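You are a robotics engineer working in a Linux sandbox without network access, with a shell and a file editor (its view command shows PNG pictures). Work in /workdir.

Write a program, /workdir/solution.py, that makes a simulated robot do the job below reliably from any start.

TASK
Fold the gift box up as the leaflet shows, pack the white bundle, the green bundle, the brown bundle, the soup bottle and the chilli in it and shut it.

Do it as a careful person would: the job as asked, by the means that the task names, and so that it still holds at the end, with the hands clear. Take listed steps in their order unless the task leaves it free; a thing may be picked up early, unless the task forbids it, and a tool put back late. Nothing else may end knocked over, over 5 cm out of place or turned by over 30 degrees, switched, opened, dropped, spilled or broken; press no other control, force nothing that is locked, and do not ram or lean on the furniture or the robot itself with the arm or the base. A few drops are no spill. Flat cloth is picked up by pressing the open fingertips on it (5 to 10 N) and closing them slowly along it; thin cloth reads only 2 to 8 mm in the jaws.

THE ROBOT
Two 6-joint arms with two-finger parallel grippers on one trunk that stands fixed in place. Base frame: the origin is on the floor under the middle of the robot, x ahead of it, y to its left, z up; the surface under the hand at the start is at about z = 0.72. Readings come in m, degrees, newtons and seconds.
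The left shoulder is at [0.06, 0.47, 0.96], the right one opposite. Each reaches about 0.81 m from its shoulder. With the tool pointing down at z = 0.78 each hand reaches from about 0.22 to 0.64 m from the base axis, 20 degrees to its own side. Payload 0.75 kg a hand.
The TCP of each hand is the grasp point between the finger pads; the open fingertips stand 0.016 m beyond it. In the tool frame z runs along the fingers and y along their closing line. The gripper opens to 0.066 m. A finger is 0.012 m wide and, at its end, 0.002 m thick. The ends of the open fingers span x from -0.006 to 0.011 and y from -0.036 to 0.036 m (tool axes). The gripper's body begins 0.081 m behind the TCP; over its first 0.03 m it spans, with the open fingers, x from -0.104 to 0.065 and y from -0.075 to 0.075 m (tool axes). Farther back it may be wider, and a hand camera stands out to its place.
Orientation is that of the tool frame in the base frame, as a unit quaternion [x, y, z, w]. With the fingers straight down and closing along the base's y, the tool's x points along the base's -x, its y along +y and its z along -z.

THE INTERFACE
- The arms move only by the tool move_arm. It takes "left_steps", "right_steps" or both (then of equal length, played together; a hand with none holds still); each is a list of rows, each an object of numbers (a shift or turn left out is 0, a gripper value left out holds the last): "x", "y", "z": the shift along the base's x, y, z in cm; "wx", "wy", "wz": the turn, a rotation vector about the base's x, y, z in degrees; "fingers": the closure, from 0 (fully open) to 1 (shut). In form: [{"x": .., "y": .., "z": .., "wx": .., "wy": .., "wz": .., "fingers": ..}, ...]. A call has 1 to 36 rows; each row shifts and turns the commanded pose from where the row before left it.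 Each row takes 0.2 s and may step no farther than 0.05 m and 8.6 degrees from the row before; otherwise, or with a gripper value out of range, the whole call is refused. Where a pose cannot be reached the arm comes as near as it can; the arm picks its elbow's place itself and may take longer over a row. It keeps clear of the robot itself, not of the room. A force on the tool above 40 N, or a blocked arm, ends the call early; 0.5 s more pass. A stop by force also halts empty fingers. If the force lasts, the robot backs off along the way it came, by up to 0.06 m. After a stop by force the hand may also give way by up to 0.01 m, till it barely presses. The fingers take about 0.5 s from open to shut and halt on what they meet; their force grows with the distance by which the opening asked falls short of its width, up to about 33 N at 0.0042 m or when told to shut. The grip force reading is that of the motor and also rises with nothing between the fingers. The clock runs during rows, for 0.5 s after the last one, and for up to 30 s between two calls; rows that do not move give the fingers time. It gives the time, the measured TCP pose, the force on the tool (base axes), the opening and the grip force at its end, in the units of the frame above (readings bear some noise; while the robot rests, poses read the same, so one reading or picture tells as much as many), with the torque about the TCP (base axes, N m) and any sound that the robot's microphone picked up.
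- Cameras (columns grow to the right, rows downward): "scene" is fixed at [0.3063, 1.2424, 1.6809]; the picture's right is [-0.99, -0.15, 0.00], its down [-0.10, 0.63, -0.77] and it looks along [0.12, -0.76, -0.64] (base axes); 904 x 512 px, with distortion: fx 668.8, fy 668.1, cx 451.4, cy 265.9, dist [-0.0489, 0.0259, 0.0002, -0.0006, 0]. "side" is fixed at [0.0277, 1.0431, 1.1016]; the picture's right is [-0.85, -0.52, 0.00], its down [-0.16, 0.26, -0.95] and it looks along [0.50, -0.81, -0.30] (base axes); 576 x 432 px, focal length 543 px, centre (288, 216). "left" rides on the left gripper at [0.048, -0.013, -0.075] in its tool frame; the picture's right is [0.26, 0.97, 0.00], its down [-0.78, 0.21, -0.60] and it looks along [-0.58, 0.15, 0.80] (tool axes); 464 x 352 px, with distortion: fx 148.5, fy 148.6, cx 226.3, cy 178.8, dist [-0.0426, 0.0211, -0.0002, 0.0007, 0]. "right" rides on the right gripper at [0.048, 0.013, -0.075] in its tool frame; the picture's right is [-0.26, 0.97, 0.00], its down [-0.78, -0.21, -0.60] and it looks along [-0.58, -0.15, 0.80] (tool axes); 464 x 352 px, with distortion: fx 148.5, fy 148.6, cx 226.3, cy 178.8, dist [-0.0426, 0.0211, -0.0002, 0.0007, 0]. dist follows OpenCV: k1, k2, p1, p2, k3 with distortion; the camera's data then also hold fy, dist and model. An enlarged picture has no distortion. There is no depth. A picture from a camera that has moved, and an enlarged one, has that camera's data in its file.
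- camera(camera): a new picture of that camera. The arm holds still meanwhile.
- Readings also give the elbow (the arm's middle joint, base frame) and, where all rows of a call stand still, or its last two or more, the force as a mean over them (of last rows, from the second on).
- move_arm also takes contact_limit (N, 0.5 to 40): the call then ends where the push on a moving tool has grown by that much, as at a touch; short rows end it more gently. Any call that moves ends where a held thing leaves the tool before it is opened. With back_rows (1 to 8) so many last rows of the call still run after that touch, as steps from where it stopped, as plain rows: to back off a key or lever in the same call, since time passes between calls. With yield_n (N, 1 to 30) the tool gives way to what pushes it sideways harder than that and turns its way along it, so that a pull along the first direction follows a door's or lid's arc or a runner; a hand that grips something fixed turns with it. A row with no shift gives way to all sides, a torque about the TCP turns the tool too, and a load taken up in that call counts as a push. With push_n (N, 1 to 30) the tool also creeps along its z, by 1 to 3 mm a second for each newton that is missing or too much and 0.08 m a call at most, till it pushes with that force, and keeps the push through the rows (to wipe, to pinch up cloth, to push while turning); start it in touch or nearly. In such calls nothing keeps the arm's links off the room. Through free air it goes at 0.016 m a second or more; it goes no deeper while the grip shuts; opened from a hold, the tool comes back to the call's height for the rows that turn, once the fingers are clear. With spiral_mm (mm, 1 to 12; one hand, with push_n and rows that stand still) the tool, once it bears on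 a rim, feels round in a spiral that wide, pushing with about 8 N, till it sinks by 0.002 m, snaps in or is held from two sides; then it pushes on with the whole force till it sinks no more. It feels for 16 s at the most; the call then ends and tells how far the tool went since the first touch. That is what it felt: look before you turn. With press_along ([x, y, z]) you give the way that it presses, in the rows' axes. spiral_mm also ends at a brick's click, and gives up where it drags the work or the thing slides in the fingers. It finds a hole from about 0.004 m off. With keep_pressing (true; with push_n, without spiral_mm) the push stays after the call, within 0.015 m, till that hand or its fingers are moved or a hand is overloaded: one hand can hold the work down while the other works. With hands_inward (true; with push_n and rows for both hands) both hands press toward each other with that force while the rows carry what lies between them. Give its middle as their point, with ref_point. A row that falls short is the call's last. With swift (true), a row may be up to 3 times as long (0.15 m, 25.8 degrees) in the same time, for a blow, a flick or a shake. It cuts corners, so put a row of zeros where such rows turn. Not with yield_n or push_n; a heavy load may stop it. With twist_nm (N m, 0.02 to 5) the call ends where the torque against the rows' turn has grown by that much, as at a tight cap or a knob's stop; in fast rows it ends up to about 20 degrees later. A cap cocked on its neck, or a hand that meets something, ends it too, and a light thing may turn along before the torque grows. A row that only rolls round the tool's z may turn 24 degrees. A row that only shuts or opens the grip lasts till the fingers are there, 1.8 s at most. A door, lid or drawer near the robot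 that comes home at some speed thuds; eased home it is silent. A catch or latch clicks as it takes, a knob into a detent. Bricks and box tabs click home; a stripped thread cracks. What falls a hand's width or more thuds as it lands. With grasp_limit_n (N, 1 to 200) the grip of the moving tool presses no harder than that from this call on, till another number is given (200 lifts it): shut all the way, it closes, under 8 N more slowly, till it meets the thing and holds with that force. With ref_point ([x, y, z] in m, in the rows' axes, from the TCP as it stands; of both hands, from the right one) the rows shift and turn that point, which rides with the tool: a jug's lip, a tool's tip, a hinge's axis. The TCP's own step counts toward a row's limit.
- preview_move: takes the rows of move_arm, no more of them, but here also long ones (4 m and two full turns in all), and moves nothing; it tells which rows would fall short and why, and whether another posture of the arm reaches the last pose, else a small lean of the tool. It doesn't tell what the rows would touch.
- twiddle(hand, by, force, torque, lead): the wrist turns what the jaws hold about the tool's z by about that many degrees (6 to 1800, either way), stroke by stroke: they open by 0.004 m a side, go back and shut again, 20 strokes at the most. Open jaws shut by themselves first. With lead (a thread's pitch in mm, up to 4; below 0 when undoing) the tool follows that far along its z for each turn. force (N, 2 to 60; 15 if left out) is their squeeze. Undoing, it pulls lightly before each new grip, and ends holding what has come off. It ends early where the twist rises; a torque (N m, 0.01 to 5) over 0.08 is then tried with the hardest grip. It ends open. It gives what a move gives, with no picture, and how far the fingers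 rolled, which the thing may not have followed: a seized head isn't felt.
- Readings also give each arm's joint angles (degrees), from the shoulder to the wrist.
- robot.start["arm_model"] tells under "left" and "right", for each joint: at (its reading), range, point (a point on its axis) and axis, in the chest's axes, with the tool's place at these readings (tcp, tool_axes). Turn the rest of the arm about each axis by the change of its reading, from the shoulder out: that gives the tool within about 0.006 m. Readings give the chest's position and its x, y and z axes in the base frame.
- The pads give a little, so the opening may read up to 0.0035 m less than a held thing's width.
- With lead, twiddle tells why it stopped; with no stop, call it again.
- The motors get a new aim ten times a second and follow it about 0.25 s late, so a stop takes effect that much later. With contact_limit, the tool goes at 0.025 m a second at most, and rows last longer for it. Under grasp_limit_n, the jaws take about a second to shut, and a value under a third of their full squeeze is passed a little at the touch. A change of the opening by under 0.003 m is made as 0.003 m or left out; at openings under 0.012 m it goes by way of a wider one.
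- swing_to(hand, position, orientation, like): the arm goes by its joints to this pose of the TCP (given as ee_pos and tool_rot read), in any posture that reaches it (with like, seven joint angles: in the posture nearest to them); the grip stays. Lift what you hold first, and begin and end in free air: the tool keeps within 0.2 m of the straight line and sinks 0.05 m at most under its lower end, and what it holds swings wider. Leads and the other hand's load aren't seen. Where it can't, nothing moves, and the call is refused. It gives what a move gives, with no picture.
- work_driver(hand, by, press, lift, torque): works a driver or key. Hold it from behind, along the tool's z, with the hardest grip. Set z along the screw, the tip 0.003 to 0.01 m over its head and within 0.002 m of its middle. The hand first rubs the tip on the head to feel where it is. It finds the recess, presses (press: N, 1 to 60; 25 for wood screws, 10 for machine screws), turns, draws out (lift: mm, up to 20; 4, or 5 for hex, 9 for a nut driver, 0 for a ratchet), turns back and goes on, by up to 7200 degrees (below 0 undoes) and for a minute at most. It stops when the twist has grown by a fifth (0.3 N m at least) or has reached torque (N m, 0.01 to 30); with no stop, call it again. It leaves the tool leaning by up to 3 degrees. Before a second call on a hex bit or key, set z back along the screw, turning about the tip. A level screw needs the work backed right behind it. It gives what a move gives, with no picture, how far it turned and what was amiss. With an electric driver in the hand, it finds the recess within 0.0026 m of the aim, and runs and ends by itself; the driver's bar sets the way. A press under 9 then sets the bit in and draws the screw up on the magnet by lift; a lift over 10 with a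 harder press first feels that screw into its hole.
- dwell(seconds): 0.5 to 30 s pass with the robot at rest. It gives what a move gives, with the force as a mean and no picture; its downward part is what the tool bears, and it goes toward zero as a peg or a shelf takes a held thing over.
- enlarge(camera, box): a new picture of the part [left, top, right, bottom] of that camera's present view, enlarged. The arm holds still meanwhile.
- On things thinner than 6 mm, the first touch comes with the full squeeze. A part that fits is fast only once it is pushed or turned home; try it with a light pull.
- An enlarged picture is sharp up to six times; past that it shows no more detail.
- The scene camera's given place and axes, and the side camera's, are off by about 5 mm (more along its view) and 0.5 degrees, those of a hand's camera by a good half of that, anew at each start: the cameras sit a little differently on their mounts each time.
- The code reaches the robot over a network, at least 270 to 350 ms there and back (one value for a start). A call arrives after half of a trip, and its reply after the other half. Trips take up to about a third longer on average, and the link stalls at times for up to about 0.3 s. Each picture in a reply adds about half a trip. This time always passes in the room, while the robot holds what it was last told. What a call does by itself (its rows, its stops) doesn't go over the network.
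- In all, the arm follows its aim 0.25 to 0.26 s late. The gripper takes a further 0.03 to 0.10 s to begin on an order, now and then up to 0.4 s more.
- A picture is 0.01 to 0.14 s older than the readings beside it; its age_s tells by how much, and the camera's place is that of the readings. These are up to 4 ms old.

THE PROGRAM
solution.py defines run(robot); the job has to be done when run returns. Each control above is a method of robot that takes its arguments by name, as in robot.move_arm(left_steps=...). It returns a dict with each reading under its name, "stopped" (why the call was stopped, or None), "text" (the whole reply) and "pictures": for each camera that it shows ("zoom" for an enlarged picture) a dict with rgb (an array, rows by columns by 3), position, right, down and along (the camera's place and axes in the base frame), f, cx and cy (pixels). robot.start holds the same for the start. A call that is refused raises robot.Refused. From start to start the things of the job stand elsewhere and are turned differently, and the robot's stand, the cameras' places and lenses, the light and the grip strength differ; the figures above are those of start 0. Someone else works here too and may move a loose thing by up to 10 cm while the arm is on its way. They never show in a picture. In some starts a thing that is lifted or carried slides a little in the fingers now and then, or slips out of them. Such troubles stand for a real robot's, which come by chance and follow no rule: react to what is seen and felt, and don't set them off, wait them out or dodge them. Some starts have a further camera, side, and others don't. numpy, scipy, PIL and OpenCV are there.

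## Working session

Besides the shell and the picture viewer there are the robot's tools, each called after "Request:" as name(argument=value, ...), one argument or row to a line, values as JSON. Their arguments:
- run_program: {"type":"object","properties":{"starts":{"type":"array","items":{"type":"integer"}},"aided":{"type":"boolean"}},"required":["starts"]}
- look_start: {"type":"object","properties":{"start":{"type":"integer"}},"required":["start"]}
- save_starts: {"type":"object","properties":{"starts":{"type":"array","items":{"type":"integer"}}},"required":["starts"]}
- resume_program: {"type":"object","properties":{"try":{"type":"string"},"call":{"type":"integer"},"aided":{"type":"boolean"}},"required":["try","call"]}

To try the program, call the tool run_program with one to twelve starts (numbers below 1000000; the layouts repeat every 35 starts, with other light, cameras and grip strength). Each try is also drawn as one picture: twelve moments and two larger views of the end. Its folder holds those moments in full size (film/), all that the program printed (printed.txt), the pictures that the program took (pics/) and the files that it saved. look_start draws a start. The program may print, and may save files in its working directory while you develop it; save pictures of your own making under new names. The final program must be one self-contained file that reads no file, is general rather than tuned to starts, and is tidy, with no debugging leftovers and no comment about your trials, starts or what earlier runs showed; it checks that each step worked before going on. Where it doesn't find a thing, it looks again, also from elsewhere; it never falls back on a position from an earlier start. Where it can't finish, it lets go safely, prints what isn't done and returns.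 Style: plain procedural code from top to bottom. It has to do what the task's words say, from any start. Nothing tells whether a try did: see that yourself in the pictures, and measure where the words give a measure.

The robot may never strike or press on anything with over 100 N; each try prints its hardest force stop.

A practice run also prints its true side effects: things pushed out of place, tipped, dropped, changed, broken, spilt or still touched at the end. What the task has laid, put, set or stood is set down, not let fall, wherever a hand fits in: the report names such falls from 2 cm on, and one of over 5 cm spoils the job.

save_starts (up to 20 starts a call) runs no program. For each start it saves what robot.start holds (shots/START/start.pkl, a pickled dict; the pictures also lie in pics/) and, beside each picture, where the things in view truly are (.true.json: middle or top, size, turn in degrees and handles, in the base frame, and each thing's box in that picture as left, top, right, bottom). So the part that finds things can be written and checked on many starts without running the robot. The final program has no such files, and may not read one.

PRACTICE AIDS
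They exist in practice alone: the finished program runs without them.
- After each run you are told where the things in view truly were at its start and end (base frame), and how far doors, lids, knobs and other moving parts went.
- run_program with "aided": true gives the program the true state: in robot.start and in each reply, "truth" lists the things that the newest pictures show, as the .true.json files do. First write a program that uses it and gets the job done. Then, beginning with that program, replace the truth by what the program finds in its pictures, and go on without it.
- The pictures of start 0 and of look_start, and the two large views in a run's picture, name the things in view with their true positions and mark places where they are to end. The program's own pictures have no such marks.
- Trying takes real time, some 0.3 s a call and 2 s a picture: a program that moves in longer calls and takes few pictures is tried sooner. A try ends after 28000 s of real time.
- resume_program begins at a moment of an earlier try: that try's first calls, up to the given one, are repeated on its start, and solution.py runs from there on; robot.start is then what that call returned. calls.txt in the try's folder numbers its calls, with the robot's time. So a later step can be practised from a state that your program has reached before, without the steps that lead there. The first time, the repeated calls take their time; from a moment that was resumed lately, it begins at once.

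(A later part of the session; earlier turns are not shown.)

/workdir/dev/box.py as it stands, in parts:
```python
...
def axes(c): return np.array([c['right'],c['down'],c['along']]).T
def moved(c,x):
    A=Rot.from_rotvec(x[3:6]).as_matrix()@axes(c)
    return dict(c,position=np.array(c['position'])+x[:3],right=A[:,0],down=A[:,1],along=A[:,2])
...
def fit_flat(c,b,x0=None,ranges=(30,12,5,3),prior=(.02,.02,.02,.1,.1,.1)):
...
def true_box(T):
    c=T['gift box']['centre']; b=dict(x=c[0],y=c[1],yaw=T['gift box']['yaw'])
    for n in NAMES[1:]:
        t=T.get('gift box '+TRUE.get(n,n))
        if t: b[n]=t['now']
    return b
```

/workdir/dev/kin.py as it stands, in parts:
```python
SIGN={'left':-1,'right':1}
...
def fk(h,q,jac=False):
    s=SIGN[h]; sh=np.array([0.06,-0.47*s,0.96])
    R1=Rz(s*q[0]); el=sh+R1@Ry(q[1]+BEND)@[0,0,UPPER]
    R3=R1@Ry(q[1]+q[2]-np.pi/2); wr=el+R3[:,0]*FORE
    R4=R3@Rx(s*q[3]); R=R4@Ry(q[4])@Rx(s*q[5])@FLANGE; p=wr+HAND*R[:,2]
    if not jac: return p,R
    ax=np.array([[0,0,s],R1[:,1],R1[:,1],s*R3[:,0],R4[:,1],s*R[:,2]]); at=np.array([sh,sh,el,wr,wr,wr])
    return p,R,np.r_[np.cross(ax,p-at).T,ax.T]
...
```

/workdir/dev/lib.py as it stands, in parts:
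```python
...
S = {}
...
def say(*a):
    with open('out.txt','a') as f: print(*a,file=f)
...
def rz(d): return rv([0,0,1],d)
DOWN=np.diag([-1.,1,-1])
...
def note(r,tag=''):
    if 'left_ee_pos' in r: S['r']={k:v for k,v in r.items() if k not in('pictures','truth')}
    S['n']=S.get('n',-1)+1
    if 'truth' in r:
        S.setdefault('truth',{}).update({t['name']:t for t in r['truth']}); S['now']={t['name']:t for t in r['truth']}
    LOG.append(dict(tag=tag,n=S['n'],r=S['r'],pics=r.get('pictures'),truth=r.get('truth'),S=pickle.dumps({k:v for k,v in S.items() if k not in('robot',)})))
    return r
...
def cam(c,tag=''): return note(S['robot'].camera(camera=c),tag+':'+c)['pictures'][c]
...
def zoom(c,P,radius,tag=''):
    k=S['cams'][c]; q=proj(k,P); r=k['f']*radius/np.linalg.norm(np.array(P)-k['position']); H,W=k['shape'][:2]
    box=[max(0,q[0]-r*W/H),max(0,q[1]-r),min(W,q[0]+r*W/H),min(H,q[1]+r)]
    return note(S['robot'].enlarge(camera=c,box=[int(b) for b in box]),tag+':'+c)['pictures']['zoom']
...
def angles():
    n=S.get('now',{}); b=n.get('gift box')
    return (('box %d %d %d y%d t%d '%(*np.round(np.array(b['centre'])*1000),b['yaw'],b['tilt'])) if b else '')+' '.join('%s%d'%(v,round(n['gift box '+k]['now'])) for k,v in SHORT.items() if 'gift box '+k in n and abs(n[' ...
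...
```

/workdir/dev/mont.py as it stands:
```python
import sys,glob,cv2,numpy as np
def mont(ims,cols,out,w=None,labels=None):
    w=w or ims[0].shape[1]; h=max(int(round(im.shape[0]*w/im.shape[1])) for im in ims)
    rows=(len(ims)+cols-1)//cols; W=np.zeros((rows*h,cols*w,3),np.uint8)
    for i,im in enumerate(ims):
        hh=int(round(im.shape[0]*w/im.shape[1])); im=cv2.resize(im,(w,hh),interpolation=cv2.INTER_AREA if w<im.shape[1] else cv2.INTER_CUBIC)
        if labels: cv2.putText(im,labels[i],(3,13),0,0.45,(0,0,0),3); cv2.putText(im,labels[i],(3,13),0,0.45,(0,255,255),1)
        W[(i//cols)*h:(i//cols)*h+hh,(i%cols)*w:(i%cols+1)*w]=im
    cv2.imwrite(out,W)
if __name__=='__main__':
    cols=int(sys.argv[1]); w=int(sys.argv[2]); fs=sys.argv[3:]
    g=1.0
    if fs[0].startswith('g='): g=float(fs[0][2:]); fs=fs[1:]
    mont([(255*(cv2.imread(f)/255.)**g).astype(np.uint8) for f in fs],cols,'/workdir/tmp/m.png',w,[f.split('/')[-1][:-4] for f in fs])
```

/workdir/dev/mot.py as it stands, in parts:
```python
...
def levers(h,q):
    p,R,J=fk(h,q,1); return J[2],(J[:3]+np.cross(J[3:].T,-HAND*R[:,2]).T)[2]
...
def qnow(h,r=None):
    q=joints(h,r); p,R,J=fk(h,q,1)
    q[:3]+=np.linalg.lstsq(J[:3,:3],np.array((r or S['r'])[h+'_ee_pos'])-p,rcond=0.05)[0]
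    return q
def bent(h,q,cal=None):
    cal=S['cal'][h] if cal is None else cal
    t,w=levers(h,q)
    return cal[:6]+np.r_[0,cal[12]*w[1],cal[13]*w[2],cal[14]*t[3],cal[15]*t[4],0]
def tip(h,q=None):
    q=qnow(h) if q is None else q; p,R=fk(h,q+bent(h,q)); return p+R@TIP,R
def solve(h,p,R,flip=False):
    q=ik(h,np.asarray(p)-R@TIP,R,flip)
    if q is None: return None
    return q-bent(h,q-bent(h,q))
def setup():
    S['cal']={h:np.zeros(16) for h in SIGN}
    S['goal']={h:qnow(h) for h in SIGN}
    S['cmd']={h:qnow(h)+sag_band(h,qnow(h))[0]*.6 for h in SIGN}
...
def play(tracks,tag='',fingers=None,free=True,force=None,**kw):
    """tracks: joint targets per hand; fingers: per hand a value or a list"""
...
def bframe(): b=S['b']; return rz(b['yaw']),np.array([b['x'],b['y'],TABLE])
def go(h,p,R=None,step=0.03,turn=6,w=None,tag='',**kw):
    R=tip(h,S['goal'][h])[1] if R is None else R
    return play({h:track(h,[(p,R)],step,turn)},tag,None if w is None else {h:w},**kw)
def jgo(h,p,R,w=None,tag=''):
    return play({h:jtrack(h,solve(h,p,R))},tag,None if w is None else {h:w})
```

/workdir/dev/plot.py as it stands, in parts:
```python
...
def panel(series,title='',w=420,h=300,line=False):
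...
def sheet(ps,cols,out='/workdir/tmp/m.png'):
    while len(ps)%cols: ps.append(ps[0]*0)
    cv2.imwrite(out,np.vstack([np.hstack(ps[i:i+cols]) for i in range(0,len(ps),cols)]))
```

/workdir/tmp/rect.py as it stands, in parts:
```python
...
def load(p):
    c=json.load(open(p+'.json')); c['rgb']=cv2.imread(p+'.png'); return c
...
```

Request:
run_program(
  starts=[9,7,8],
  aided=true,
)

```text
start 9: the program ran to its end; ended at 206 s after 99 calls; force stops 0; side effects: none; picture: runs/006_start9/film.png
truly, at the start (base frame, m): gift box middle [0.399, 0.111, 0.721], turned 15.0 degrees; white bundle middle [0.467, -0.145, 0.73], turned -7.0 degrees; gift box inside top [0.398, 0.113, 0.723], turned 15.0 degrees; green bundle middle [0.341, -0.219, 0.73], turned -3.0 degrees; brown bundle middle [0.313, -0.306, 0.73], turned 2.0 degrees; soup bottle middle [0.552, -0.236, 0.732], turned 88.0 degrees; chilli middle [0.517, -0.355, 0.733], turned 4.0 degrees; gift box left front ear middle [0.303, -0.026, 0.721], turned to -0.0 degrees (shut 90.0, open 0.0); gift box left side middle [0.275, 0.078, 0.721], turned to 0.0 degrees (shut 90.0, open 0.0); gift box front wall middle [0.427, 0.007, 0.721], turned to -0.0 degrees (shut 90.0, open 0.0); gift box wall top middle [0.435, -0.022, 0.721], turned to -0.0 degrees (shut 90.0, open 0.0); gift box inner wall middle [0.442, -0.05, 0.721], turned to -0.0 degrees (shut 90.0, open 0.0); gift box left back ear middle [0.247, 0.182, 0.721], turned to 0.0 degrees (shut 90.0, open 0.0); gift box back wall middle [0.37, 0.216, 0.721], turned to -0.0 degrees (shut 90.0, open 0.0); gift box right front ear middle [0.55, 0.041, 0.721], turned to -0.0 degrees (shut 90.0, open 0.0); gift box right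 side middle [0.522, 0.145, 0.721], turned to 0.0 degrees (shut 90.0, open 0.0)
truly, at the end (base frame, m): gift box middle [0.399, 0.111, 0.721], turned 15.0 degrees; white bundle middle [0.467, -0.145, 0.73], turned -7.0 degrees; gift box inside top [0.398, 0.113, 0.723], turned 15.0 degrees; green bundle middle [0.341, -0.219, 0.73], turned -3.0 degrees; brown bundle middle [0.313, -0.306, 0.73], turned 2.0 degrees; soup bottle middle [0.552, -0.236, 0.732], turned 88.0 degrees; chilli middle [0.517, -0.355, 0.733], turned 4.0 degrees; gift box lid middle [0.343, 0.315, 0.721], turned to 0.0 degrees (shut 90.0, open 0.0); gift box lid flap middle [0.318, 0.41, 0.721], turned to 0.0 degrees (shut 90.0, open 0.0); gift box left lid wing middle [0.229, 0.288, 0.721], turned to 0.0 degrees (shut 90.0, open 0.0); gift box back wall middle [0.37, 0.216, 0.721], turned to -0.0 degrees (shut 90.0, open 0.0); gift box right lid wing middle [0.456, 0.349, 0.721], turned to 0.0 degrees (shut 90.0, open 0.0); gift box left back ear middle [0.247, 0.182, 0.721], turned to 0.0 degrees (shut 90.0, open 0.0); gift box right back ear middle [0.494, 0.249, 0.721], turned to 0.0 degrees (shut 90.0, open 0.0); gift box left side middle [0.275, 0.078, 0.721], turned to 0.0 degrees (shut 90.0, open 0.0); gift box right side middle [0.522, 0.145, 0.721], turned to 0.0 degrees (shut 90.0, open 0.0)
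truly, parts that move: gift box left front ear turns from 90 (shut) to 0 (open) degrees: -0 at the start, -0 to -0 on the way, -0 at the end; gift box left side turns from 90 (shut) to 0 (open) degrees: 0 at the start, 0 to 0 on the way, 0 at the end; gift box front wall turns from 90 (shut) to 0 (open) degrees: -0 at the start, -0 to -0 on the way, -0 at the end; gift box wall top turns from 90 (shut) to 0 (open) degrees: -0 at the start, -0 to -0 on the way, -0 at the end; gift box inner wall turns from 90 (shut) to 0 (open) degrees: -0 at the start, -0 to -0 on the way, -0 at the end; gift box left back ear turns from 90 (shut) to 0 (open) degrees: 0 at the start, 0 to 0 on the way, 0 at the end; gift box back wall turns from 90 (shut) to 0 (open) degrees: -0 at the start, -0 to -0 on the way, -0 at the end; gift box right front ear turns from 90 (shut) to 0 (open) degrees: -0 at the start, -0 to -0 on the way, -0 at the end

start 7: the program ran to its end; ended at 206 s after 97 calls; force stops 0; side effects: none; picture: runs/006_start7/film.png
truly, at the start (base frame, m): gift box middle [0.378, 0.171, 0.721], turned -6.0 degrees; white bundle middle [0.377, -0.069, 0.73], turned -6.0 degrees; gift box inside top [0.378, 0.173, 0.723], turned -6.0 degrees; green bundle middle [0.509, -0.294, 0.73], turned 177.0 degrees; brown bundle middle [0.586, -0.085, 0.73], turned -17.0 degrees; soup bottle middle [0.607, -0.234, 0.732], turned 180.0 degrees; chilli middle [0.43, -0.197, 0.733], turned -16.0 degrees; gift box front wall middle [0.366, 0.064, 0.721], turned to -0.0 degrees (shut 90.0, open 0.0); gift box right side middle [0.505, 0.158, 0.721], turned to 0.0 degrees (shut 90.0, open 0.0); gift box back wall middle [0.389, 0.279, 0.721], turned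 to -0.0 degrees (shut 90.0, open 0.0); gift box wall top middle [0.363, 0.034, 0.721], turned to -0.0 degrees (shut 90.0, open 0.0); gift box left side middle [0.25, 0.185, 0.721], turned to -0.0 degrees (shut 90.0, open 0.0); gift box right front ear middle [0.494, 0.051, 0.721], turned to -0.0 degrees (shut 90.0, open 0.0); gift box inner wall middle [0.36, 0.005, 0.721], turned to -0.0 degrees (shut 90.0, open 0.0); gift box left front ear middle [0.239, 0.078, 0.721], turned to -0.0 degrees (shut 90.0, open 0.0); gift box right back ear middle [0.516, 0.265, 0.721], turned to 0.0 degrees (shut 90.0, open 0.0)
truly, at the end (base frame, m): gift box middle [0.378, 0.171, 0.721], turned -6.0 degrees; white bundle middle [0.377, -0.069, 0.73], turned -6.0 degrees; gift box inside top [0.378, 0.173, 0.723], turned -6.0 degrees; green bundle middle [0.509, -0.294, 0.73], turned 177.0 degrees; brown bundle middle [0.586, -0.085, 0.73], turned -17.0 degrees; soup bottle middle [0.607, -0.234, 0.732], turned 180.0 degrees; chilli middle [0.43, -0.197, 0.733], turned -16.0 degrees; gift box left lid wing middle [0.283, 0.397, 0.721], turned to 0.0 degrees (shut 90.0, open 0.0); gift box left back ear middle [0.262, 0.292, 0.721], turned to 0.0 degrees (shut 90.0, open 0.0); gift box lid middle [0.4, 0.381, 0.721], turned to 0.0 degrees (shut 90.0, open 0.0); gift box back wall middle [0.389, 0.279, 0.721], turned to -0.0 degrees (shut 90.0, open 0.0); gift box lid flap middle [0.41, 0.479, 0.721], turned to 0.0 degrees (shut 90.0, open 0.0); gift box left side middle [0.25, 0.185, 0.721], turned to -0.0 degrees (shut 90.0, open 0.0); gift box right lid wing middle [0.517, 0.372, 0.721], turned to 0.0 degrees (shut 90.0, open 0.0); gift box right back ear middle [0.516, 0.265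, 0.721], turned to 0.0 degrees (shut 90.0, open 0.0); gift box left front ear middle [0.239, 0.078, 0.721], turned to -0.0 degrees (shut 90.0, open 0.0)
truly, parts that move: gift box front wall turns from 90 (shut) to 0 (open) degrees: -0 at the start, -0 to -0 on the way, -0 at the end; gift box right side turns from 90 (shut) to 0 (open) degrees: 0 at the start, 0 to 0 on the way, 0 at the end; gift box back wall turns from 90 (shut) to 0 (open) degrees: -0 at the start, -0 to -0 on the way, -0 at the end; gift box wall top turns from 90 (shut) to 0 (open) degrees: -0 at the start, -0 to -0 on the way, -0 at the end; gift box left side turns from 90 (shut) to 0 (open) degrees: -0 at the start, -0 to -0 on the way, -0 at the end; gift box right front ear turns from 90 (shut) to 0 (open) degrees: -0 at the start, -0 to -0 on the way, -0 at the end; gift box inner wall turns from 90 (shut) to 0 (open) degrees: -0 at the start, -0 to -0 on the way, -0 at the end; gift box left front ear turns from 90 (shut) to 0 (open) degrees: -0 at the start, -0 to -0 on the way, -0 at the end

start 8: the program ran to its end; ended at 199 s after 99 calls; force stops 0; side effects: none; picture: runs/006_start8/film.png
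truly, at the start (base frame, m): gift box middle [0.403, 0.135, 0.721], turned -14.0 degrees; white bundle middle [0.651, -0.158, 0.73], turned 1.0 degrees; gift box inside top [0.403, 0.137, 0.723], turned -14.0 degrees; green bundle middle [0.363, -0.097, 0.73], turned 5.0 degrees; brown bundle middle [0.292, -0.243, 0.73], turned -85.0 degrees; soup bottle middle [0.568, -0.072, 0.732], turned 10.0 degrees; chilli middle [0.394, -0.284, 0.733], turned -145.0 degrees; gift box front wall middle [0.376, 0.03, 0.721], turned to -0.0 degrees (shut 90.0, open 0.0); gift box wall top middle [0.369, 0.001, 0.721], turned to -0.0 degrees (shut 90.0, open 0.0); gift box left front ear middle [0.252, 0.062, 0.721], turned to -0.0 degrees (shut 90.0, open 0.0); gift box inner wall middle [0.362, -0.027, 0.721], turned to -0.0 degrees (shut 90.0, open 0.0); gift box left side middle [0.278, 0.166, 0.721], turned to 0.0 degrees (shut 90.0, open 0.0); gift box right front ear middle [0.501, 0.0, 0.721], turned to -0.0 degrees (shut 90.0, open 0.0); gift box right side middle [0.527, 0.104, 0.721], turned to 0.0 degrees (shut 90.0, open 0.0); gift box back wall middle [0.429, 0.24, 0.721], turned to -0.0 degrees (shut 90.0, open 0.0); gift box left back ear middle [0.305, 0.27, 0.721], turned to 0.0 degrees (shut 90.0, open 0.0)
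truly, at the end (base frame, m): gift box middle [0.403, 0.135, 0.721], turned -14.0 degrees; white bundle middle [0.651, -0.158, 0.73], turned 1.0 degrees; gift box inside top [0.403, 0.137, 0.723], turned -14.0 degrees; green bundle middle [0.363, -0.097, 0.73], turned 5.0 degrees; brown bundle middle [0.292, -0.243, 0.73], turned -85.0 degrees; soup bottle middle [0.568, -0.072, 0.732], turned 10.0 degrees; chilli middle [0.394, -0.284, 0.733], turned -145.0 degrees; gift box left lid wing middle [0.341, 0.372, 0.721], turned to 0.0 degrees (shut 90.0, open 0.0); gift box left back ear middle [0.305, 0.27, 0.721], turned to 0.0 degrees (shut 90.0, open 0.0); gift box lid middle [0.454, 0.34, 0.721], turned to 0.0 degrees (shut 90.0, open 0.0); gift box back wall middle [0.429, 0.24, 0.721], turned to -0.0 degrees (shut 90.0, open 0.0); gift box left side middle [0.278, 0.166, 0.721], turned to 0.0 degrees (shut 90.0, open 0.0); gift box lid flap middle [0.478, 0.436, 0.721], turned to 0.0 degrees (shut 90.0, open 0.0); gift box right lid wing middle [0.569, 0.315, 0.721], turned to 0.0 degrees (shut 90.0, open 0.0); gift box right back ear middle [0.553, 0.208, 0.721], turned to 0.0 degrees (shut 90.0, open 0.0); gift box left front ear middle [0.252, 0.062, 0.721], turned to -0.0 degrees (shut 90.0, open 0.0)
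truly, parts that move: gift box front wall turns from 90 (shut) to 0 (open) degrees: -0 at the start, -0 to -0 on the way, -0 at the end; gift box wall top turns from 90 (shut) to 0 (open) degrees: -0 at the start, -0 to -0 on the way, -0 at the end; gift box left front ear turns from 90 (shut) to 0 (open) degrees: -0 at the start, -0 to -0 on the way, -0 at the end; gift box inner wall turns from 90 (shut) to 0 (open) degrees: -0 at the start, -0 to -0 on the way, -0 at the end; gift box left side turns from 90 (shut) to 0 (open) degrees: 0 at the start, 0 to 0 on the way, 0 at the end; gift box right front ear turns from 90 (shut) to 0 (open) degrees: -0 at the start, -0 to -0 on the way, -0 at the end; gift box right side turns from 90 (shut) to 0 (open) degrees: 0 at the start, 0 to 0 on the way, 0 at the end; gift box back wall turns from 90 (shut) to 0 (open) degrees: -0 at the start, -0 to -0 on the way, -0 at the end
```

```bash
cd /workdir; grep -v '^[0-9]' runs/006*/out.txt | cut -c1-250; grep -o 'e([^)]*)' runs/006_start9/out.txt | tr '\n' ' '
```

```text
runs/006_start7/out.txt:right cannot reach [0.32262347 0.02554738 0.80539182] [ 55.  69.  23.  19. 100.  -3.]
e(0.2 1.0 1.7) e(0.8 0.4 4.7) e(-1.0 -1.0 -0.4) e(-0.9 -0.4 0.4) e(1.0 1.1 0.4) e(1.1 0.2 0.0) e(0.6 0.8 0.1) e(0.6 0.1 -1.4) e(0.3 1.4 -0.3) e(-0.7 -0.4 -0.2) e(-0.1 1.2 0.6) e(-3.8 -2.8 1.5) e(1.5 0.9 0.1) e(-1.6 -0.0 1.3) e(2.4 1.6 -1.0) e(-0.1 -0.1 -0.1) e(-0.2 -0.9 -1.5) e(-0.0 -0.1 0.2) e(1.6 0.7 0.5) e(0.8 -0.9 0.1) e(0.1 -0.3 0.6) e(-1.1 0.1 -0.1) e(0.6 -0.6 0.5) e(-0.1 -0.4 -0.6) e(1.5 1.8 0.9) e(0.4 -0.4 0.1) e(-0.8 0.5 -0.3) e(3.6 -0.3 -0.5) e(0.4 -1.0 1.0) e(-0.1 -0.5 0.2) e(0.1 -0.3 0.1) e(-0.7 -0.5 -1.5) e(1.2 -0.7 0.2) e(-0.5 2.4 -0.1) e(0.2 0.7 -1.4) e(0.1 0.3 1.6) e(0.7 -0.6 0.3) e(-0.3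 0.9 0.5) e(-1.9 1.0 0.4) e(0.8 0.2 0.0) e(1.3 -1.7 -1.4) e(-1.4 -0.7 0.1) e(0.2 -0.4 0.3) e(-1.1 0.3 -0.0) e(1.4 0.0 0.7) e(1.9 -1.4 -0.2) e(-1.6 1.0 0.0) e(1.4 -1.1 -0.5) e(-2.0 1.3 0.2) e(-3.2 -0.3 -0.8) e(1.4 1.5 -0.6) 
```

```bash
cat > /workdir/dev/cal.py <<'EOF'
def eye(h,c,r,cal=None):
    """the hand camera's picture with its place put right"""
    cal=S['cal'][h] if cal is None else cal
    q=qnow(h,r); p,R=fk(h,q); P,Q=fk(h,q+bent(h,q,cal))
    A=Q@Rot.from_rotvec(cal[9:12]).as_matrix()@R.T@axes(c)
    return dict(c,position=P+Q@(R.T@(c['position']-p)+cal[6:9]),right=A[:,0],down=A[:,1],along=A[:,2])
def diff(a,b): return np.r_[a['position']-b['position'],Rot.from_matrix(axes(a)@axes(b).T).as_rotvec()]
CAL0=np.zeros(16)
CALSD=np.r_[np.radians([1,1,1,3,3,4]),[.003]*3,np.radians([.3]*3),np.radians([2,2,4,4])]
def calibrate(h,views,b,rounds=((20,8,4),(10,4),(4,3))):
    cal=CAL0.copy()
    for it,rg in enumerate(rounds):
        obs=[]
        for c,r in views:
            k=eye(h,c,r,cal); x,o=fit_flat(k,b,ranges=rg,prior=(.01,)*3+(.06,)*3 if it==0 else (.005,)*3+(.02,)*3)
            if o['n']>25 and o['rms']<.5:
                C=np.linalg.inv(o['H'])*.5+np.diag([.0004**2]*3+[.002**2]*3); obs.append((c,r,moved(k,x),np.linalg.cholesky(np.linalg.inv(C)).T))
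        from scipy.optimize import least_squares
        res=lambda z:np.concatenate([W@diff(m,eye(h,c,r,CAL0+z*CALSD)) for c,r,m,W in obs]+[z])
        cal=CAL0+least_squares(res,(cal-CAL0)/CALSD,loss='soft_l1',f_scale=2).x*CALSD
    return cal,obs
EOF
cat > /workdir/tmp/t.py <<'EOF'
for f in('lib','kin','plot','box','mot','cal'): exec(open(f'/workdir/dev/{f}.py').read())
ps=[];cals={};allr=[]
for s in (9,7,8):
  L=pickle.load(open(f'/workdir/runs/006_start{s}/log.pkl','rb')); b=true_box({t['name']:t for t in L[0]['truth']})
  for h in SIGN:
    views=[(e['pics'][h],e['r']) for e in L if e['pics'] and h in e['pics']]
    cal,obs=calibrate(h,views,b); cals[s,h]=cal
    print(s,h,len(obs),np.degrees(cal[:6]).round(2),(cal[6:9]*1000).round(1),np.degrees(cal[9:]).round(2))
    E=[]
    for c,r,m,W in obs:
        k=eye(h,c,r,cal); d=diff(m,k); q=qnow(h,r); p,R,J=fk(h,q,1); dt=np.r_[d[:3]+np.cross(d[3:],p-c['position']),d[3:]]
        E.append(np.r_[dt[:3]*1000,np.degrees(dt[3:]),np.degrees(np.linalg.solve(J,dt)+bent(h,q,cal)),levers(h,q)[0],np.degrees(q),R[2,1]])
    E=np.array(E); print('   rms',E[:,:6].std(0).round(2),'max',abs(E[:,:6]).max(0).round(2)); allr.append(E)
pickle.dump(cals,open('/workdir/tmp/cals.pkl','wb'))
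sheet([panel([(E[:,(12+j if 0<j<5 else 18 if j==0 else 24)],E[:,6+j]-E[:,6+j].mean()) for E in allr],f'j{j+1} vs lever',w=320,h=240) for j in range(6)]+[panel([(E[:,18+j],E[:,6+j]-E[:,6+j].mean()) for E in allr],f'j{j+1} vs q',w=320,h=240) for j in range(6)],6)
EOF
python3 /workdir/tmp/t.py
```

```text
9 left 25 [-0.11 -1.05  0.91  1.18 -1.39 -0.21] [ 1.3 -3.1 -5. ] [-0.28 -0.24  0.01 -0.92  0.71 -1.15  0.05]
   rms [0.92 0.56 0.49 0.13 0.07 0.08] max [3.08 1.54 1.52 0.38 0.16 0.2 ]
9 right 25 [-0.44 -0.71  0.67  1.08  0.05  4.71] [ 0.4 -1.2 -3.2] [ 0.4   0.21  0.04 -1.16  1.93 -0.35  1.98]
   rms [0.73 0.58 0.73 0.12 0.1  0.1 ] max [2.6  1.44 2.7  0.45 0.37 0.27]
7 left 25 [-0.29 -0.07  0.02  0.61  0.17  0.02] [-2.1  0.5  4. ] [-0.03  0.08 -0.   -0.09  0.54  0.86 -0.68]
   rms [0.42 0.35 0.33 0.07 0.1  0.07] max [0.76 0.89 0.88 0.23 0.22 0.21]
7 right 24 [ 0.21 -0.3   0.77 -1.76  0.47  0.95] [-1.3 -0.5  4.3] [ 0.1   0.11  0.01 -1.07  3.65  0.93  0.76]
   rms [0.7  0.83 0.95 0.16 0.15 0.13] max [1.71 2.03 2.73 0.33 0.36 0.37]
8 left 25 [-1.16 -0.91  0.46  3.7  -0.17  0.61] [ 0.1  0.3 -0.1] [ 0.26 -0.08 -0.01 -0.43  0.39 -3.1  -0.97]
   rms [0.69 0.63 0.87 0.14 0.22 0.07] max [1.21 1.86 1.96 0.53 0.59 0.14]
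8 right 25 [-0.37 -0.22  0.39 -0.64  1.85  0.98] [ 0.3 -2.1 -0.5] [ 0.07 -0.21  0.02 -1.2   3.69  0.39  1.4 ]
   rms [0.71 0.66 0.54 0.12 0.16 0.1 ] max [1.9  1.28 1.2  0.28 0.48 0.19]
```

View /workdir/tmp/m.png

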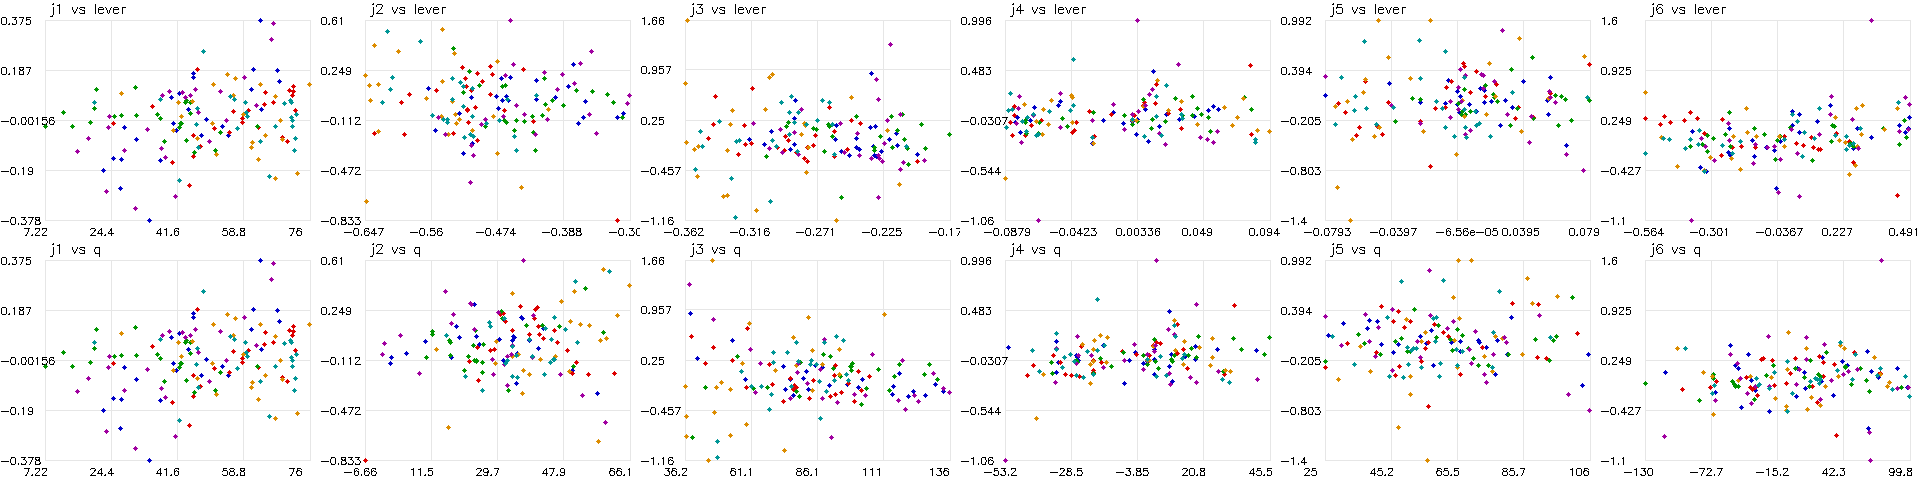

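```bash
cd /workdir/dev && cat >> mot.py <<'EOF'
def ori(heading,lu=0,lv=0):
    return Rot.from_rotvec(np.radians([-lv,lu,0.])).as_matrix()@rz(heading)@DOWN
def at(u,v,z,R,y=0):
    """pose that puts the tool point y mm along the closing line at (u,v,z) mm of the box"""
    B,o=bframe(); return o+B@(np.array([u,v,z])-R[:,1]*y)/1000,B@R
def press(h,N,tag='press',side=(0,0)):
    return play({h:[qnow(h)]*2},tag,free=False,force={h:bframe()[0]@[*side,-N]})
def look(tag='',c='side',r=.16,P=(0,0,30)):
    B,o=bframe(); return zoom(c,o+B@np.array(P)/1000,r,tag)
EOF
cat > e4.py <<'EOF'
def main(robot):
    setup(); cals=pickle.load(open('/workdir/tmp/cals.pkl','rb')); S['cal']={h:cals[9,h] for h in SIGN}; S['b']=true_box(S['truth'])
    RL=ori(-90,8,10); RR=ori(90,0,-22)
    jgo('left',*at(175,0,120,RL,33))
    for w in (.066,.033,0):
        go('left',*at(175,0,100,RL,33),w=w); cam('left'); note(robot.enlarge(camera='left',box=[130,100,330,250]),'fingers')
    go('left',*at(165,0,30,RL,33),w=.066)
    jgo('right',*at(-60,-10,100,RR)); go('right',*at(-60,-10,50,RR)); go('right',*at(-60,-10,12,RR),step=.01)
    for z in (9,6,3,0): go('right',*at(-60,-10,z,RR),step=.002,free=False)
    press('right',5); press('right',10)
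    go('left',*at(165,0,10,RL,33),step=.01)
    for z in (6,3,0,-3): go('left',*at(165,0,z,RL,33),step=.002,free=False)
    look()
    z0=bframe()[0].T@(tip('left')[0]+tip('left')[1][:,1]*.033-bframe()[1]); z0=z0[2]*1000; say('z0',z0)
    for u in (158,154,150,146): go('left',*at(u,0,z0-1,RL,33),step=.002,free=False)
    for a in (5,10,20,30,45):
        t=np.radians(a); go('left',*at(101.5+45*np.cos(t),0,z0+48*np.sin(t),RL,33),step=.002,free=False,tag=f'a{a}')
    look()
    for u in (125,115,105,115,135,160,105,90,110,140,90,75,110,140):
        go('left',*at(u,0,z0+30,RL,33),step=.004,free=False,tag=f'u{u}')
        if u==75: look()
    note(robot.dwell(seconds=10)); say(angles()); look()
EOF
./mk e4.py
```

```text
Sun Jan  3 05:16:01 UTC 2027
```

Request:
run_program(
  starts=[9],
  aided=true,
)

```text
start 9: the program ran to its end; ended at 115 s after 54 calls; force stops 0; side effects: gift box is still touched; picture: runs/007_start9/film.png
truly, at the start (base frame, m): gift box middle [0.399, 0.111, 0.721], turned 15.0 degrees; white bundle middle [0.467, -0.145, 0.73], turned -7.0 degrees; gift box inside top [0.398, 0.113, 0.723], turned 15.0 degrees; green bundle middle [0.341, -0.219, 0.73], turned -3.0 degrees; brown bundle middle [0.313, -0.306, 0.73], turned 2.0 degrees; soup bottle middle [0.552, -0.236, 0.732], turned 88.0 degrees; chilli middle [0.517, -0.355, 0.733], turned 4.0 degrees; gift box left front ear middle [0.303, -0.026, 0.721], turned to -0.0 degrees (shut 90.0, open 0.0); gift box left side middle [0.275, 0.078, 0.721], turned to 0.0 degrees (shut 90.0, open 0.0); gift box front wall middle [0.427, 0.007, 0.721], turned to -0.0 degrees (shut 90.0, open 0.0); gift box wall top middle [0.435, -0.022, 0.721], turned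 to -0.0 degrees (shut 90.0, open 0.0); gift box inner wall middle [0.442, -0.05, 0.721], turned to -0.0 degrees (shut 90.0, open 0.0); gift box left back ear middle [0.247, 0.182, 0.721], turned to 0.0 degrees (shut 90.0, open 0.0); gift box back wall middle [0.37, 0.216, 0.721], turned to -0.0 degrees (shut 90.0, open 0.0); gift box right front ear middle [0.55, 0.041, 0.721], turned to -0.0 degrees (shut 90.0, open 0.0); gift box right side middle [0.522, 0.145, 0.721], turned to 0.0 degrees (shut 90.0, open 0.0)
truly, at the end (base frame, m): gift box middle [0.395, 0.109, 0.721], turned 16.0 degrees; white bundle middle [0.467, -0.145, 0.73], turned -7.0 degrees; gift box inside top [0.394, 0.111, 0.723], turned 16.0 degrees; green bundle middle [0.341, -0.219, 0.73], turned -3.0 degrees; brown bundle middle [0.313, -0.306, 0.73], turned 2.0 degrees; soup bottle middle [0.552, -0.236, 0.732], turned 88.0 degrees; chilli middle [0.517, -0.355, 0.733], turned 4.0 degrees; gift box right side middle [0.518, 0.146, 0.722], turned to 1.3 degrees (shut 90.0, open 0.0); gift box left side middle [0.272, 0.073, 0.722], turned to 0.0 degrees (shut 90.0, open 0.0); gift box front wall middle [0.426, 0.005, 0.722], turned to 0.0 degrees (shut 90.0, open 0.0); gift box right back ear middle [0.487, 0.249, 0.722], turned to 0.0 degrees (shut 90.0, open 0.0); gift box left front ear middle [0.303, -0.03, 0.722], turned to 0.0 degrees (shut 90.0, open 0.0); gift box right front ear middle [0.548, 0.042, 0.722], turned to -0.0 degrees (shut 90.0, open 0.0); gift box back wall middle [0.364, 0.213, 0.721], turned to 0.0 degrees (shut 90.0, open 0.0); gift box wall top middle [0.434, -0.023, 0.722], turned to -0.0 degrees (shut 90.0, open 0.0); gift box left back ear middle [0.242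, 0.176, 0.722], turned to 0.0 degrees (shut 90.0, open 0.0)
truly, parts that move: gift box left front ear turns from 90 (shut) to 0 (open) degrees: -0 at the start, -0 to -0 on the way, 0 at the end; gift box left side turns from 90 (shut) to 0 (open) degrees: 0 at the start, 0 to 0 on the way, 0 at the end; gift box front wall turns from 90 (shut) to 0 (open) degrees: -0 at the start, -0 to -0 on the way, 0 at the end; gift box wall top turns from 90 (shut) to 0 (open) degrees: -0 at the start, -0 to -0 on the way, -0 at the end; gift box inner wall turns from 90 (shut) to 0 (open) degrees: -0 at the start, -0 to -0 on the way, -0 at the end; gift box left back ear turns from 90 (shut) to 0 (open) degrees: 0 at the start, 0 to 0 on the way, 0 at the end; gift box back wall turns from 90 (shut) to 0 (open) degrees: -0 at the start, -0 to -0 on the way, 0 at the end; gift box right front ear turns from 90 (shut) to 0 (open) degrees: -0 at the start, -0 to -0 on the way, -0 at the end
```

```bash
cd /workdir; cat > dev/last <<'EOF'
#!/bin/bash
# last [cols width]: the newest run's log and a montage of its zooms
d=$(ls -d /workdir/runs/* | tail -1); echo $d; cut -c1-200 $d/out.txt | tail -${N:-80}; tail -5 $d/printed.txt
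ls $d/pics/*_zoom.png >/dev/null 2>&1 && python3 /workdir/dev/mont.py ${1:-3} ${2:-480} g=0.8 $d/pics/*_zoom.png
EOF
chmod +x dev/last; dev/last
```

```text
/workdir/runs/007_start9
1  L(141 3 125.0) e(-1.3 2.1 0.5) F(-3 2 0) w66.1  box 399 111 721 y15 t0 
2  L(143 -1 107.8) e(1.0 -0.9 3.3) F(-0 -1 2) w66.1  box 399 111 721 y15 t0 
5  L(143 -1 105.3) e(0.4 -0.9 0.7) F(4 -5 1) w33.1  box 399 111 721 y15 t0 
8  L(143 -0 104.7) e(0.9 -0.5 0.2) F(-4 4 1) w0.0  box 399 111 721 y15 t0 
11  L(133 -0 34.6) e(0.2 -0.6 0.0) F(1 -0 1) w66.1  box 399 111 721 y15 t0 
13  R(-60 -8 101.3) e(0.5 1.8 1.3) F(-5 -3 0) w66.1  box 399 111 721 y15 t0 
14  R(-61 -9 51.0) e(-1.3 0.6 1.0) F(-0 -0 2) w66.1  box 399 111 721 y15 t0 
15  R(-59 -11 11.9) e(1.5 -1.4 -0.1) F(-4 -4 1) w66.1  box 399 111 721 y15 t0 
16  R(-58 -11 8.9) e(1.9 -1.2 -0.1) F(-4 -3 2) w66.1  box 399 111 721 y15 t0 
17  R(-58 -11 6.0) e(1.7 -1.1 -0.0) F(-4 -2 2) w66.1  box 399 111 721 y15 t0 
18  R(-57 -10 5.6) e(3.0 -0.1 2.6) F(-3 -1 1) w66.1  box 399 112 722 y15 t0 
19  R(-57 -10 5.4) e(3.2 0.2 5.4) F(-3 -4 6) w66.1  box 399 112 721 y15 t0 
20 press R(-57 -11 5.7) e(-0.1 -0.9 0.3) F(2 3 -1) w66.1  box 398 111 722 y15 t0 
21 press R(-57 -12 5.1) e(-0.6 -1.6 -0.6) F(2 1 5) w66.1  box 398 110 721 y15 t0 
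22  L(133 -0 15.4) e(0.4 -0.7 0.8) F(-3 2 0) w66.1  box 398 109 721 y15 t0 
23  L(133 0 11.4) e(0.3 -0.3 0.8) F(-3 4 1) w66.1  box 398 109 721 y15 t0 
24  L(133 -0 8.2) e(0.4 -0.5 0.6) F(-3 3 2) w66.1  box 398 109 721 y15 t0 
25  L(133 -1 7.3) e(1.0 -1.0 2.8) F(-3 2 2) w65.7  box 398 109 721 y15 t0 
26  L(134 -1 7.2) e(1.2 -1.0 5.7) F(-3 3 6) w65.7  box 398 109 721 y15 t0 
z0 2.6836131937737484
28  L(126 1 7.3) e(0.8 0.7 1.0) F(5 -4 -2) w66.1  box 398 109 721 y15 t0 
29  L(123 1 7.4) e(1.5 0.8 1.1) F(4 -4 -1) w66.1  box 398 109 721 y15 t0 
30  L(121 2 7.7) e(3.4 1.2 1.4) F(5 -5 -2) w66.1  box 398 109 721 y15 t0 
31  L(119 4 8.5) e(5.9 3.2 2.2) F(7 -4 -2) w66.1  box 396 109 721 y16 t0 RS1
32 a5 L(118 5 11.5) e(4.2 4.2 0.1) F(3 -3 -2) w66.1  box 395 109 721 y16 t0 RS1
33 a10 L(112 1 15.7) e(-0.9 0.9 0.1) F(3 -4 -2) w66.1  box 395 109 721 y16 t0 RS1
34 a20 L(110 1 23.0) e(-0.7 0.4 -0.7) F(3 -4 -2) w66.1  box 395 109 721 y16 t0 RS1
35 a30 L(108 1 30.8) e(-0.1 1.0 -0.5) F(4 -4 -2) w66.1  box 395 109 721 y16 t0 RS1
36 a45 L(101 1 41.8) e(0.4 1.0 0.6) F(4 -3 -2) w66.1  box 395 109 721 y16 t0 RS1
38 u125 L(91 1 38.4) e(-1.0 0.8 1.1) F(3 -3 -1) w66.1  box 395 109 721 y16 t0 RS1
39 u115 L(82 1 37.6) e(-0.7 0.2 0.3) F(3 -5 -2) w66.1  box 395 109 721 y16 t0 RS1
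40 u105 L(72 0 38.1) e(-0.6 -0.2 0.9) F(3 -4 -2) w66.1  box 395 109 721 y16 t0 RS1
41 u115 L(82 1 37.9) e(-0.8 0.3 0.6) F(-3 3 1) w66.1  box 395 109 721 y16 t0 RS1
42 u135 L(102 1 37.8) e(-0.8 0.3 0.5) F(-3 3 1) w66.1  box 395 109 721 y16 t0 RS1
43 u160 L(126 0 38.5) e(-1.4 0.0 1.3) F(-3 4 2) w66.1  box 395 109 721 y16 t0 RS1
44 u105 L(72 1 38.0) e(-0.0 0.5 0.8) F(3 -4 -2) w66.1  box 395 109 721 y16 t0 RS1
45 u90 L(57 1 38.3) e(-0.8 0.3 1.1) F(3 -4 -1) w66.1  box 395 109 721 y16 t0 RS1
46 u110 L(77 0 38.2) e(-0.5 0.1 1.0) F(-3 3 1) w66.1  box 395 109 721 y16 t0 RS1
47 u140 L(107 2 38.4) e(-0.0 1.1 1.1) F(-3 4 1) w66.1  box 395 109 721 y16 t0 RS1
48 u90 L(57 1 38.2) e(-0.3 0.6 1.0) F(3 -4 -2) w66.1  box 395 109 721 y16 t0 RS1
49 u75 L(42 1 37.7) e(-0.1 0.4 0.4) F(3 -4 -2) w66.1  box 395 109 721 y16 t0 RS1
51 u110 L(77 1 38.7) e(-0.1 0.8 1.4) F(-3 3 0) w66.1  box 395 109 721 y16 t0 RS1
52 u140 L(107 2 38.9) e(-0.1 1.4 1.7) F(-4 4 2) w66.1  box 395 109 721 y16 t0 RS1
box 395 109 721 y16 t0 RS1
```

View /workdir/tmp/m.png

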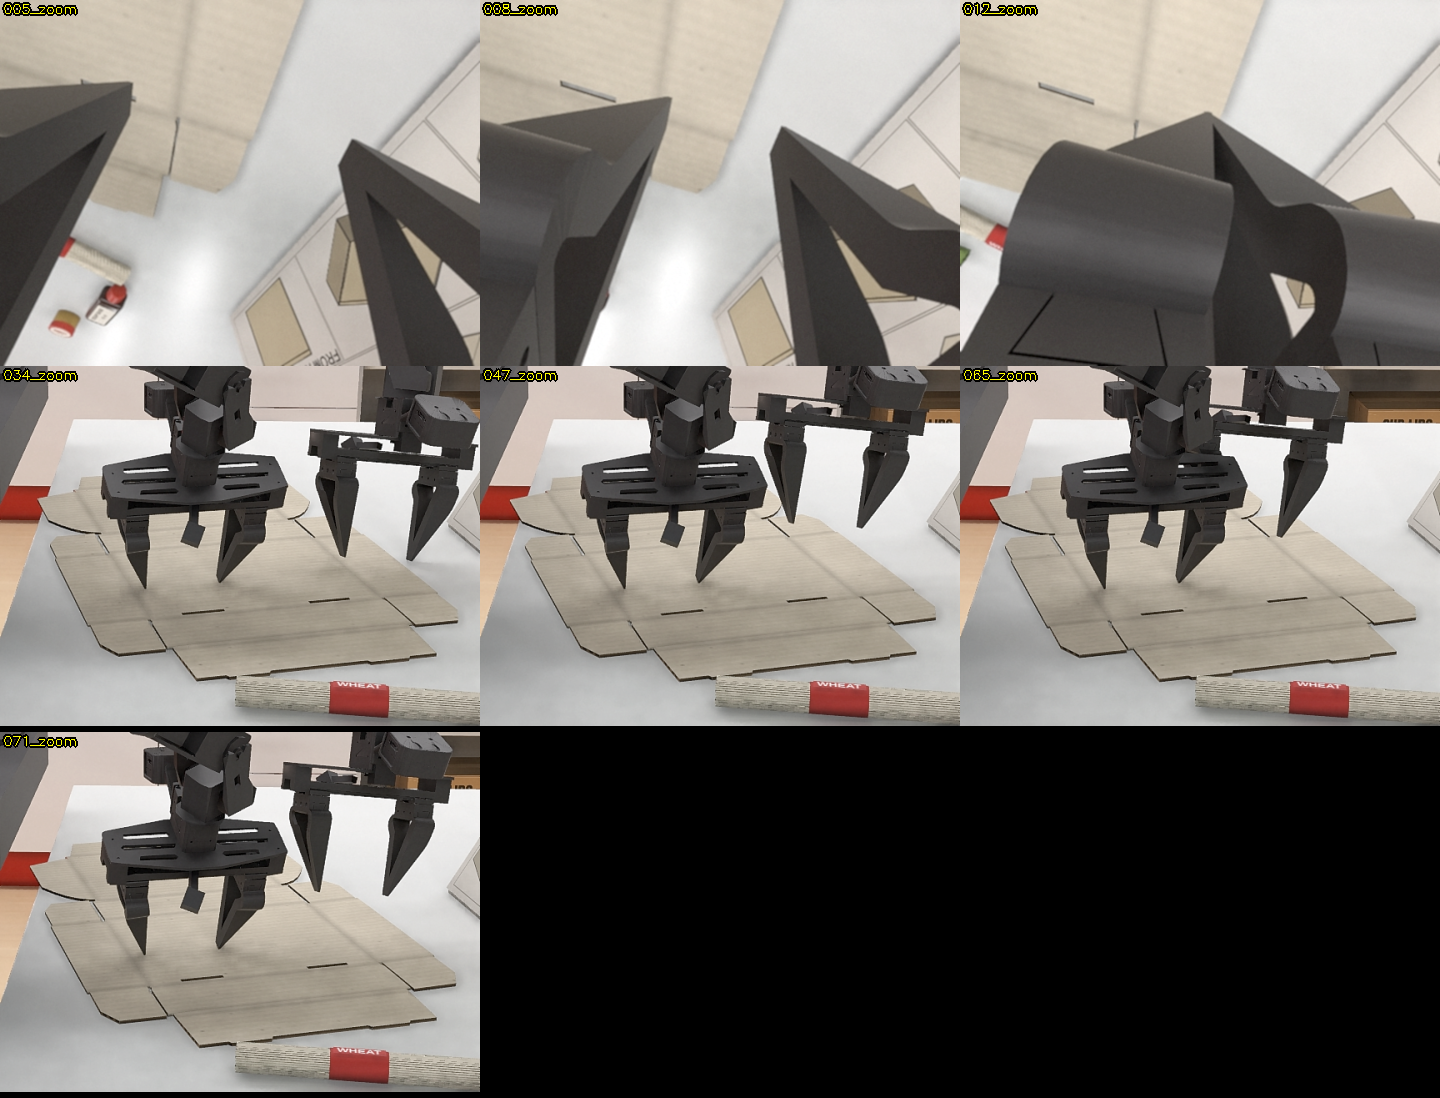

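```bash
cd /workdir/dev && cat >> mot.py <<'EOF'
def finger(h,y,q=None):
    B,o=bframe(); p,R=tip(h,q); return B.T@(p+R[:,1]*y/1000-o)*1000
def sync(): S['b'].update({k:v for k,v in true_box(S['truth']).items()})
EOF
cat > e5.py <<'EOF'
def main(robot):
    setup(); cals=pickle.load(open('/workdir/tmp/cals.pkl','rb')); S['cal']={h:cals[9,h] for h in SIGN}; S['b']=true_box(S['truth'])
    RL=ori(-90,0,28)
    jgo('left',*at(0,-30,120,RL)); go('left',*at(0,-30,60,RL)); go('left',*at(0,-30,15,RL),step=.01); go('left',*at(0,-30,1,RL),step=.003,free=False); press('left',15)
    for lean in (15,30,42,55):
        sync(); R=ori(0,0,-lean); y=-33; say('LEAN',lean)
        jgo('right',*at(0,-205,60,R,y)); go('right',*at(0,-205,10,R,y),step=.01)
        go('right',*at(0,-203,-4,R,y),step=.003,free=False); z0=finger('right',y)[2]; say('z0',z0)
        for v in (-195,-191,-187,-183): go('right',*at(0,v,z0-3,R,y),step=.002,free=False,tag=f'v{v}')
        look(P=(0,-190,10),r=.07)
        for z in (0,3,6,10,15): go('right',*at(0,-184,z0+z,R,y),step=.002,free=False,tag=f'z{z}')
        look(P=(0,-190,10),r=.07)
        go('right',*at(0,-205,z0+15,R,y),step=.01);go('right',*at(0,-205,50,R,y))
        go('right',*at(0,-180,50,R,y)); go('right',*at(0,-180,0,R,y),step=.01,free=False); go('right',*at(0,-180,50,R,y))
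EOF
./mk e5.py
```

```text
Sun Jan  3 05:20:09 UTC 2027
```

Request:
run_program(
  starts=[9],
  aided=true,
)

```text
start 9: the program ran to its end; ended at 152 s after 83 calls; force stops 0; side effects: gift box is still touched; picture: runs/008_start9/film.png
truly, at the start (base frame, m): gift box middle [0.399, 0.111, 0.721], turned 15.0 degrees; white bundle middle [0.467, -0.145, 0.73], turned -7.0 degrees; gift box inside top [0.398, 0.113, 0.723], turned 15.0 degrees; green bundle middle [0.341, -0.219, 0.73], turned -3.0 degrees; brown bundle middle [0.313, -0.306, 0.73], turned 2.0 degrees; soup bottle middle [0.552, -0.236, 0.732], turned 88.0 degrees; chilli middle [0.517, -0.355, 0.733], turned 4.0 degrees; gift box left front ear middle [0.303, -0.026, 0.721], turned to -0.0 degrees (shut 90.0, open 0.0); gift box left side middle [0.275, 0.078, 0.721], turned to 0.0 degrees (shut 90.0, open 0.0); gift box front wall middle [0.427, 0.007, 0.721], turned to -0.0 degrees (shut 90.0, open 0.0); gift box wall top middle [0.435, -0.022, 0.721], turned to -0.0 degrees (shut 90.0, open 0.0); gift box inner wall middle [0.442, -0.05, 0.721], turned to -0.0 degrees (shut 90.0, open 0.0); gift box left back ear middle [0.247, 0.182, 0.721], turned to 0.0 degrees (shut 90.0, open 0.0); gift box back wall middle [0.37, 0.216, 0.721], turned to -0.0 degrees (shut 90.0, open 0.0); gift box right front ear middle [0.55, 0.041, 0.721], turned to -0.0 degrees (shut 90.0, open 0.0); gift box right side middle [0.522, 0.145, 0.721], turned to 0.0 degrees (shut 90.0, open 0.0)
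truly, at the end (base frame, m): gift box middle [0.4, 0.109, 0.721], turned 15.0 degrees; white bundle middle [0.465, -0.141, 0.731], turned -7.0 degrees; gift box inside top [0.4, 0.11, 0.723], turned 15.0 degrees; green bundle middle [0.341, -0.219, 0.73], turned -3.0 degrees; brown bundle middle [0.313, -0.306, 0.73], turned 2.0 degrees; soup bottle middle [0.552, -0.236, 0.732], turned 88.0 degrees; chilli middle [0.517, -0.355, 0.733], turned 4.0 degrees; gift box inner wall middle [0.444, -0.053, 0.721], turned to 0.0 degrees (shut 90.0, open 0.0); gift box front wall middle [0.429, 0.004, 0.722], turned to 0.0 degrees (shut 90.0, open 0.0); gift box wall top middle [0.437, -0.025, 0.722], turned to -0.1 degrees (shut 90.0, open 0.0); gift box left side middle [0.276, 0.075, 0.722], turned to 0.0 degrees (shut 90.0, open 0.0); gift box right side middle [0.524, 0.143, 0.722], turned to 0.0 degrees (shut 90.0, open 0.0); gift box back wall middle [0.371, 0.213, 0.721], turned to 0.0 degrees (shut 90.0, open 0.0); gift box left front ear middle [0.305, -0.029, 0.722], turned to -0.0 degrees (shut 90.0, open 0.0); gift box right front ear middle [0.552, 0.039, 0.722], turned to -0.0 degrees (shut 90.0, open 0.0); gift box left back ear middle [0.248, 0.178, 0.722], turned to 0.0 degrees (shut 90.0, open 0.0)
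truly, parts that move: gift box left front ear turns from 90 (shut) to 0 (open) degrees: -0 at the start, -0 to -0 on the way, -0 at the end; gift box left side turns from 90 (shut) to 0 (open) degrees: 0 at the start, 0 to 0 on the way, 0 at the end; gift box front wall turns from 90 (shut) to 0 (open) degrees: -0 at the start, -0 to 2.3 on the way, 0 at the end; gift box wall top turns from 90 (shut) to 0 (open) degrees: -0 at the start, -0.1 to 1.3 on the way, -0.1 at the end; gift box inner wall turns from 90 (shut) to 0 (open) degrees: -0 at the start, -0 to 1.2 on the way, 0 at the end; gift box left back ear turns from 90 (shut) to 0 (open) degrees: 0 at the start, 0 to 0 on the way, 0 at the end; gift box back wall turns from 90 (shut) to 0 (open) degrees: -0 at the start, -0 to -0 on the way, 0 at the end; gift box right front ear turns from 90 (shut) to 0 (open) degrees: -0 at the start, -0 to -0 on the way, -0 at the end
```

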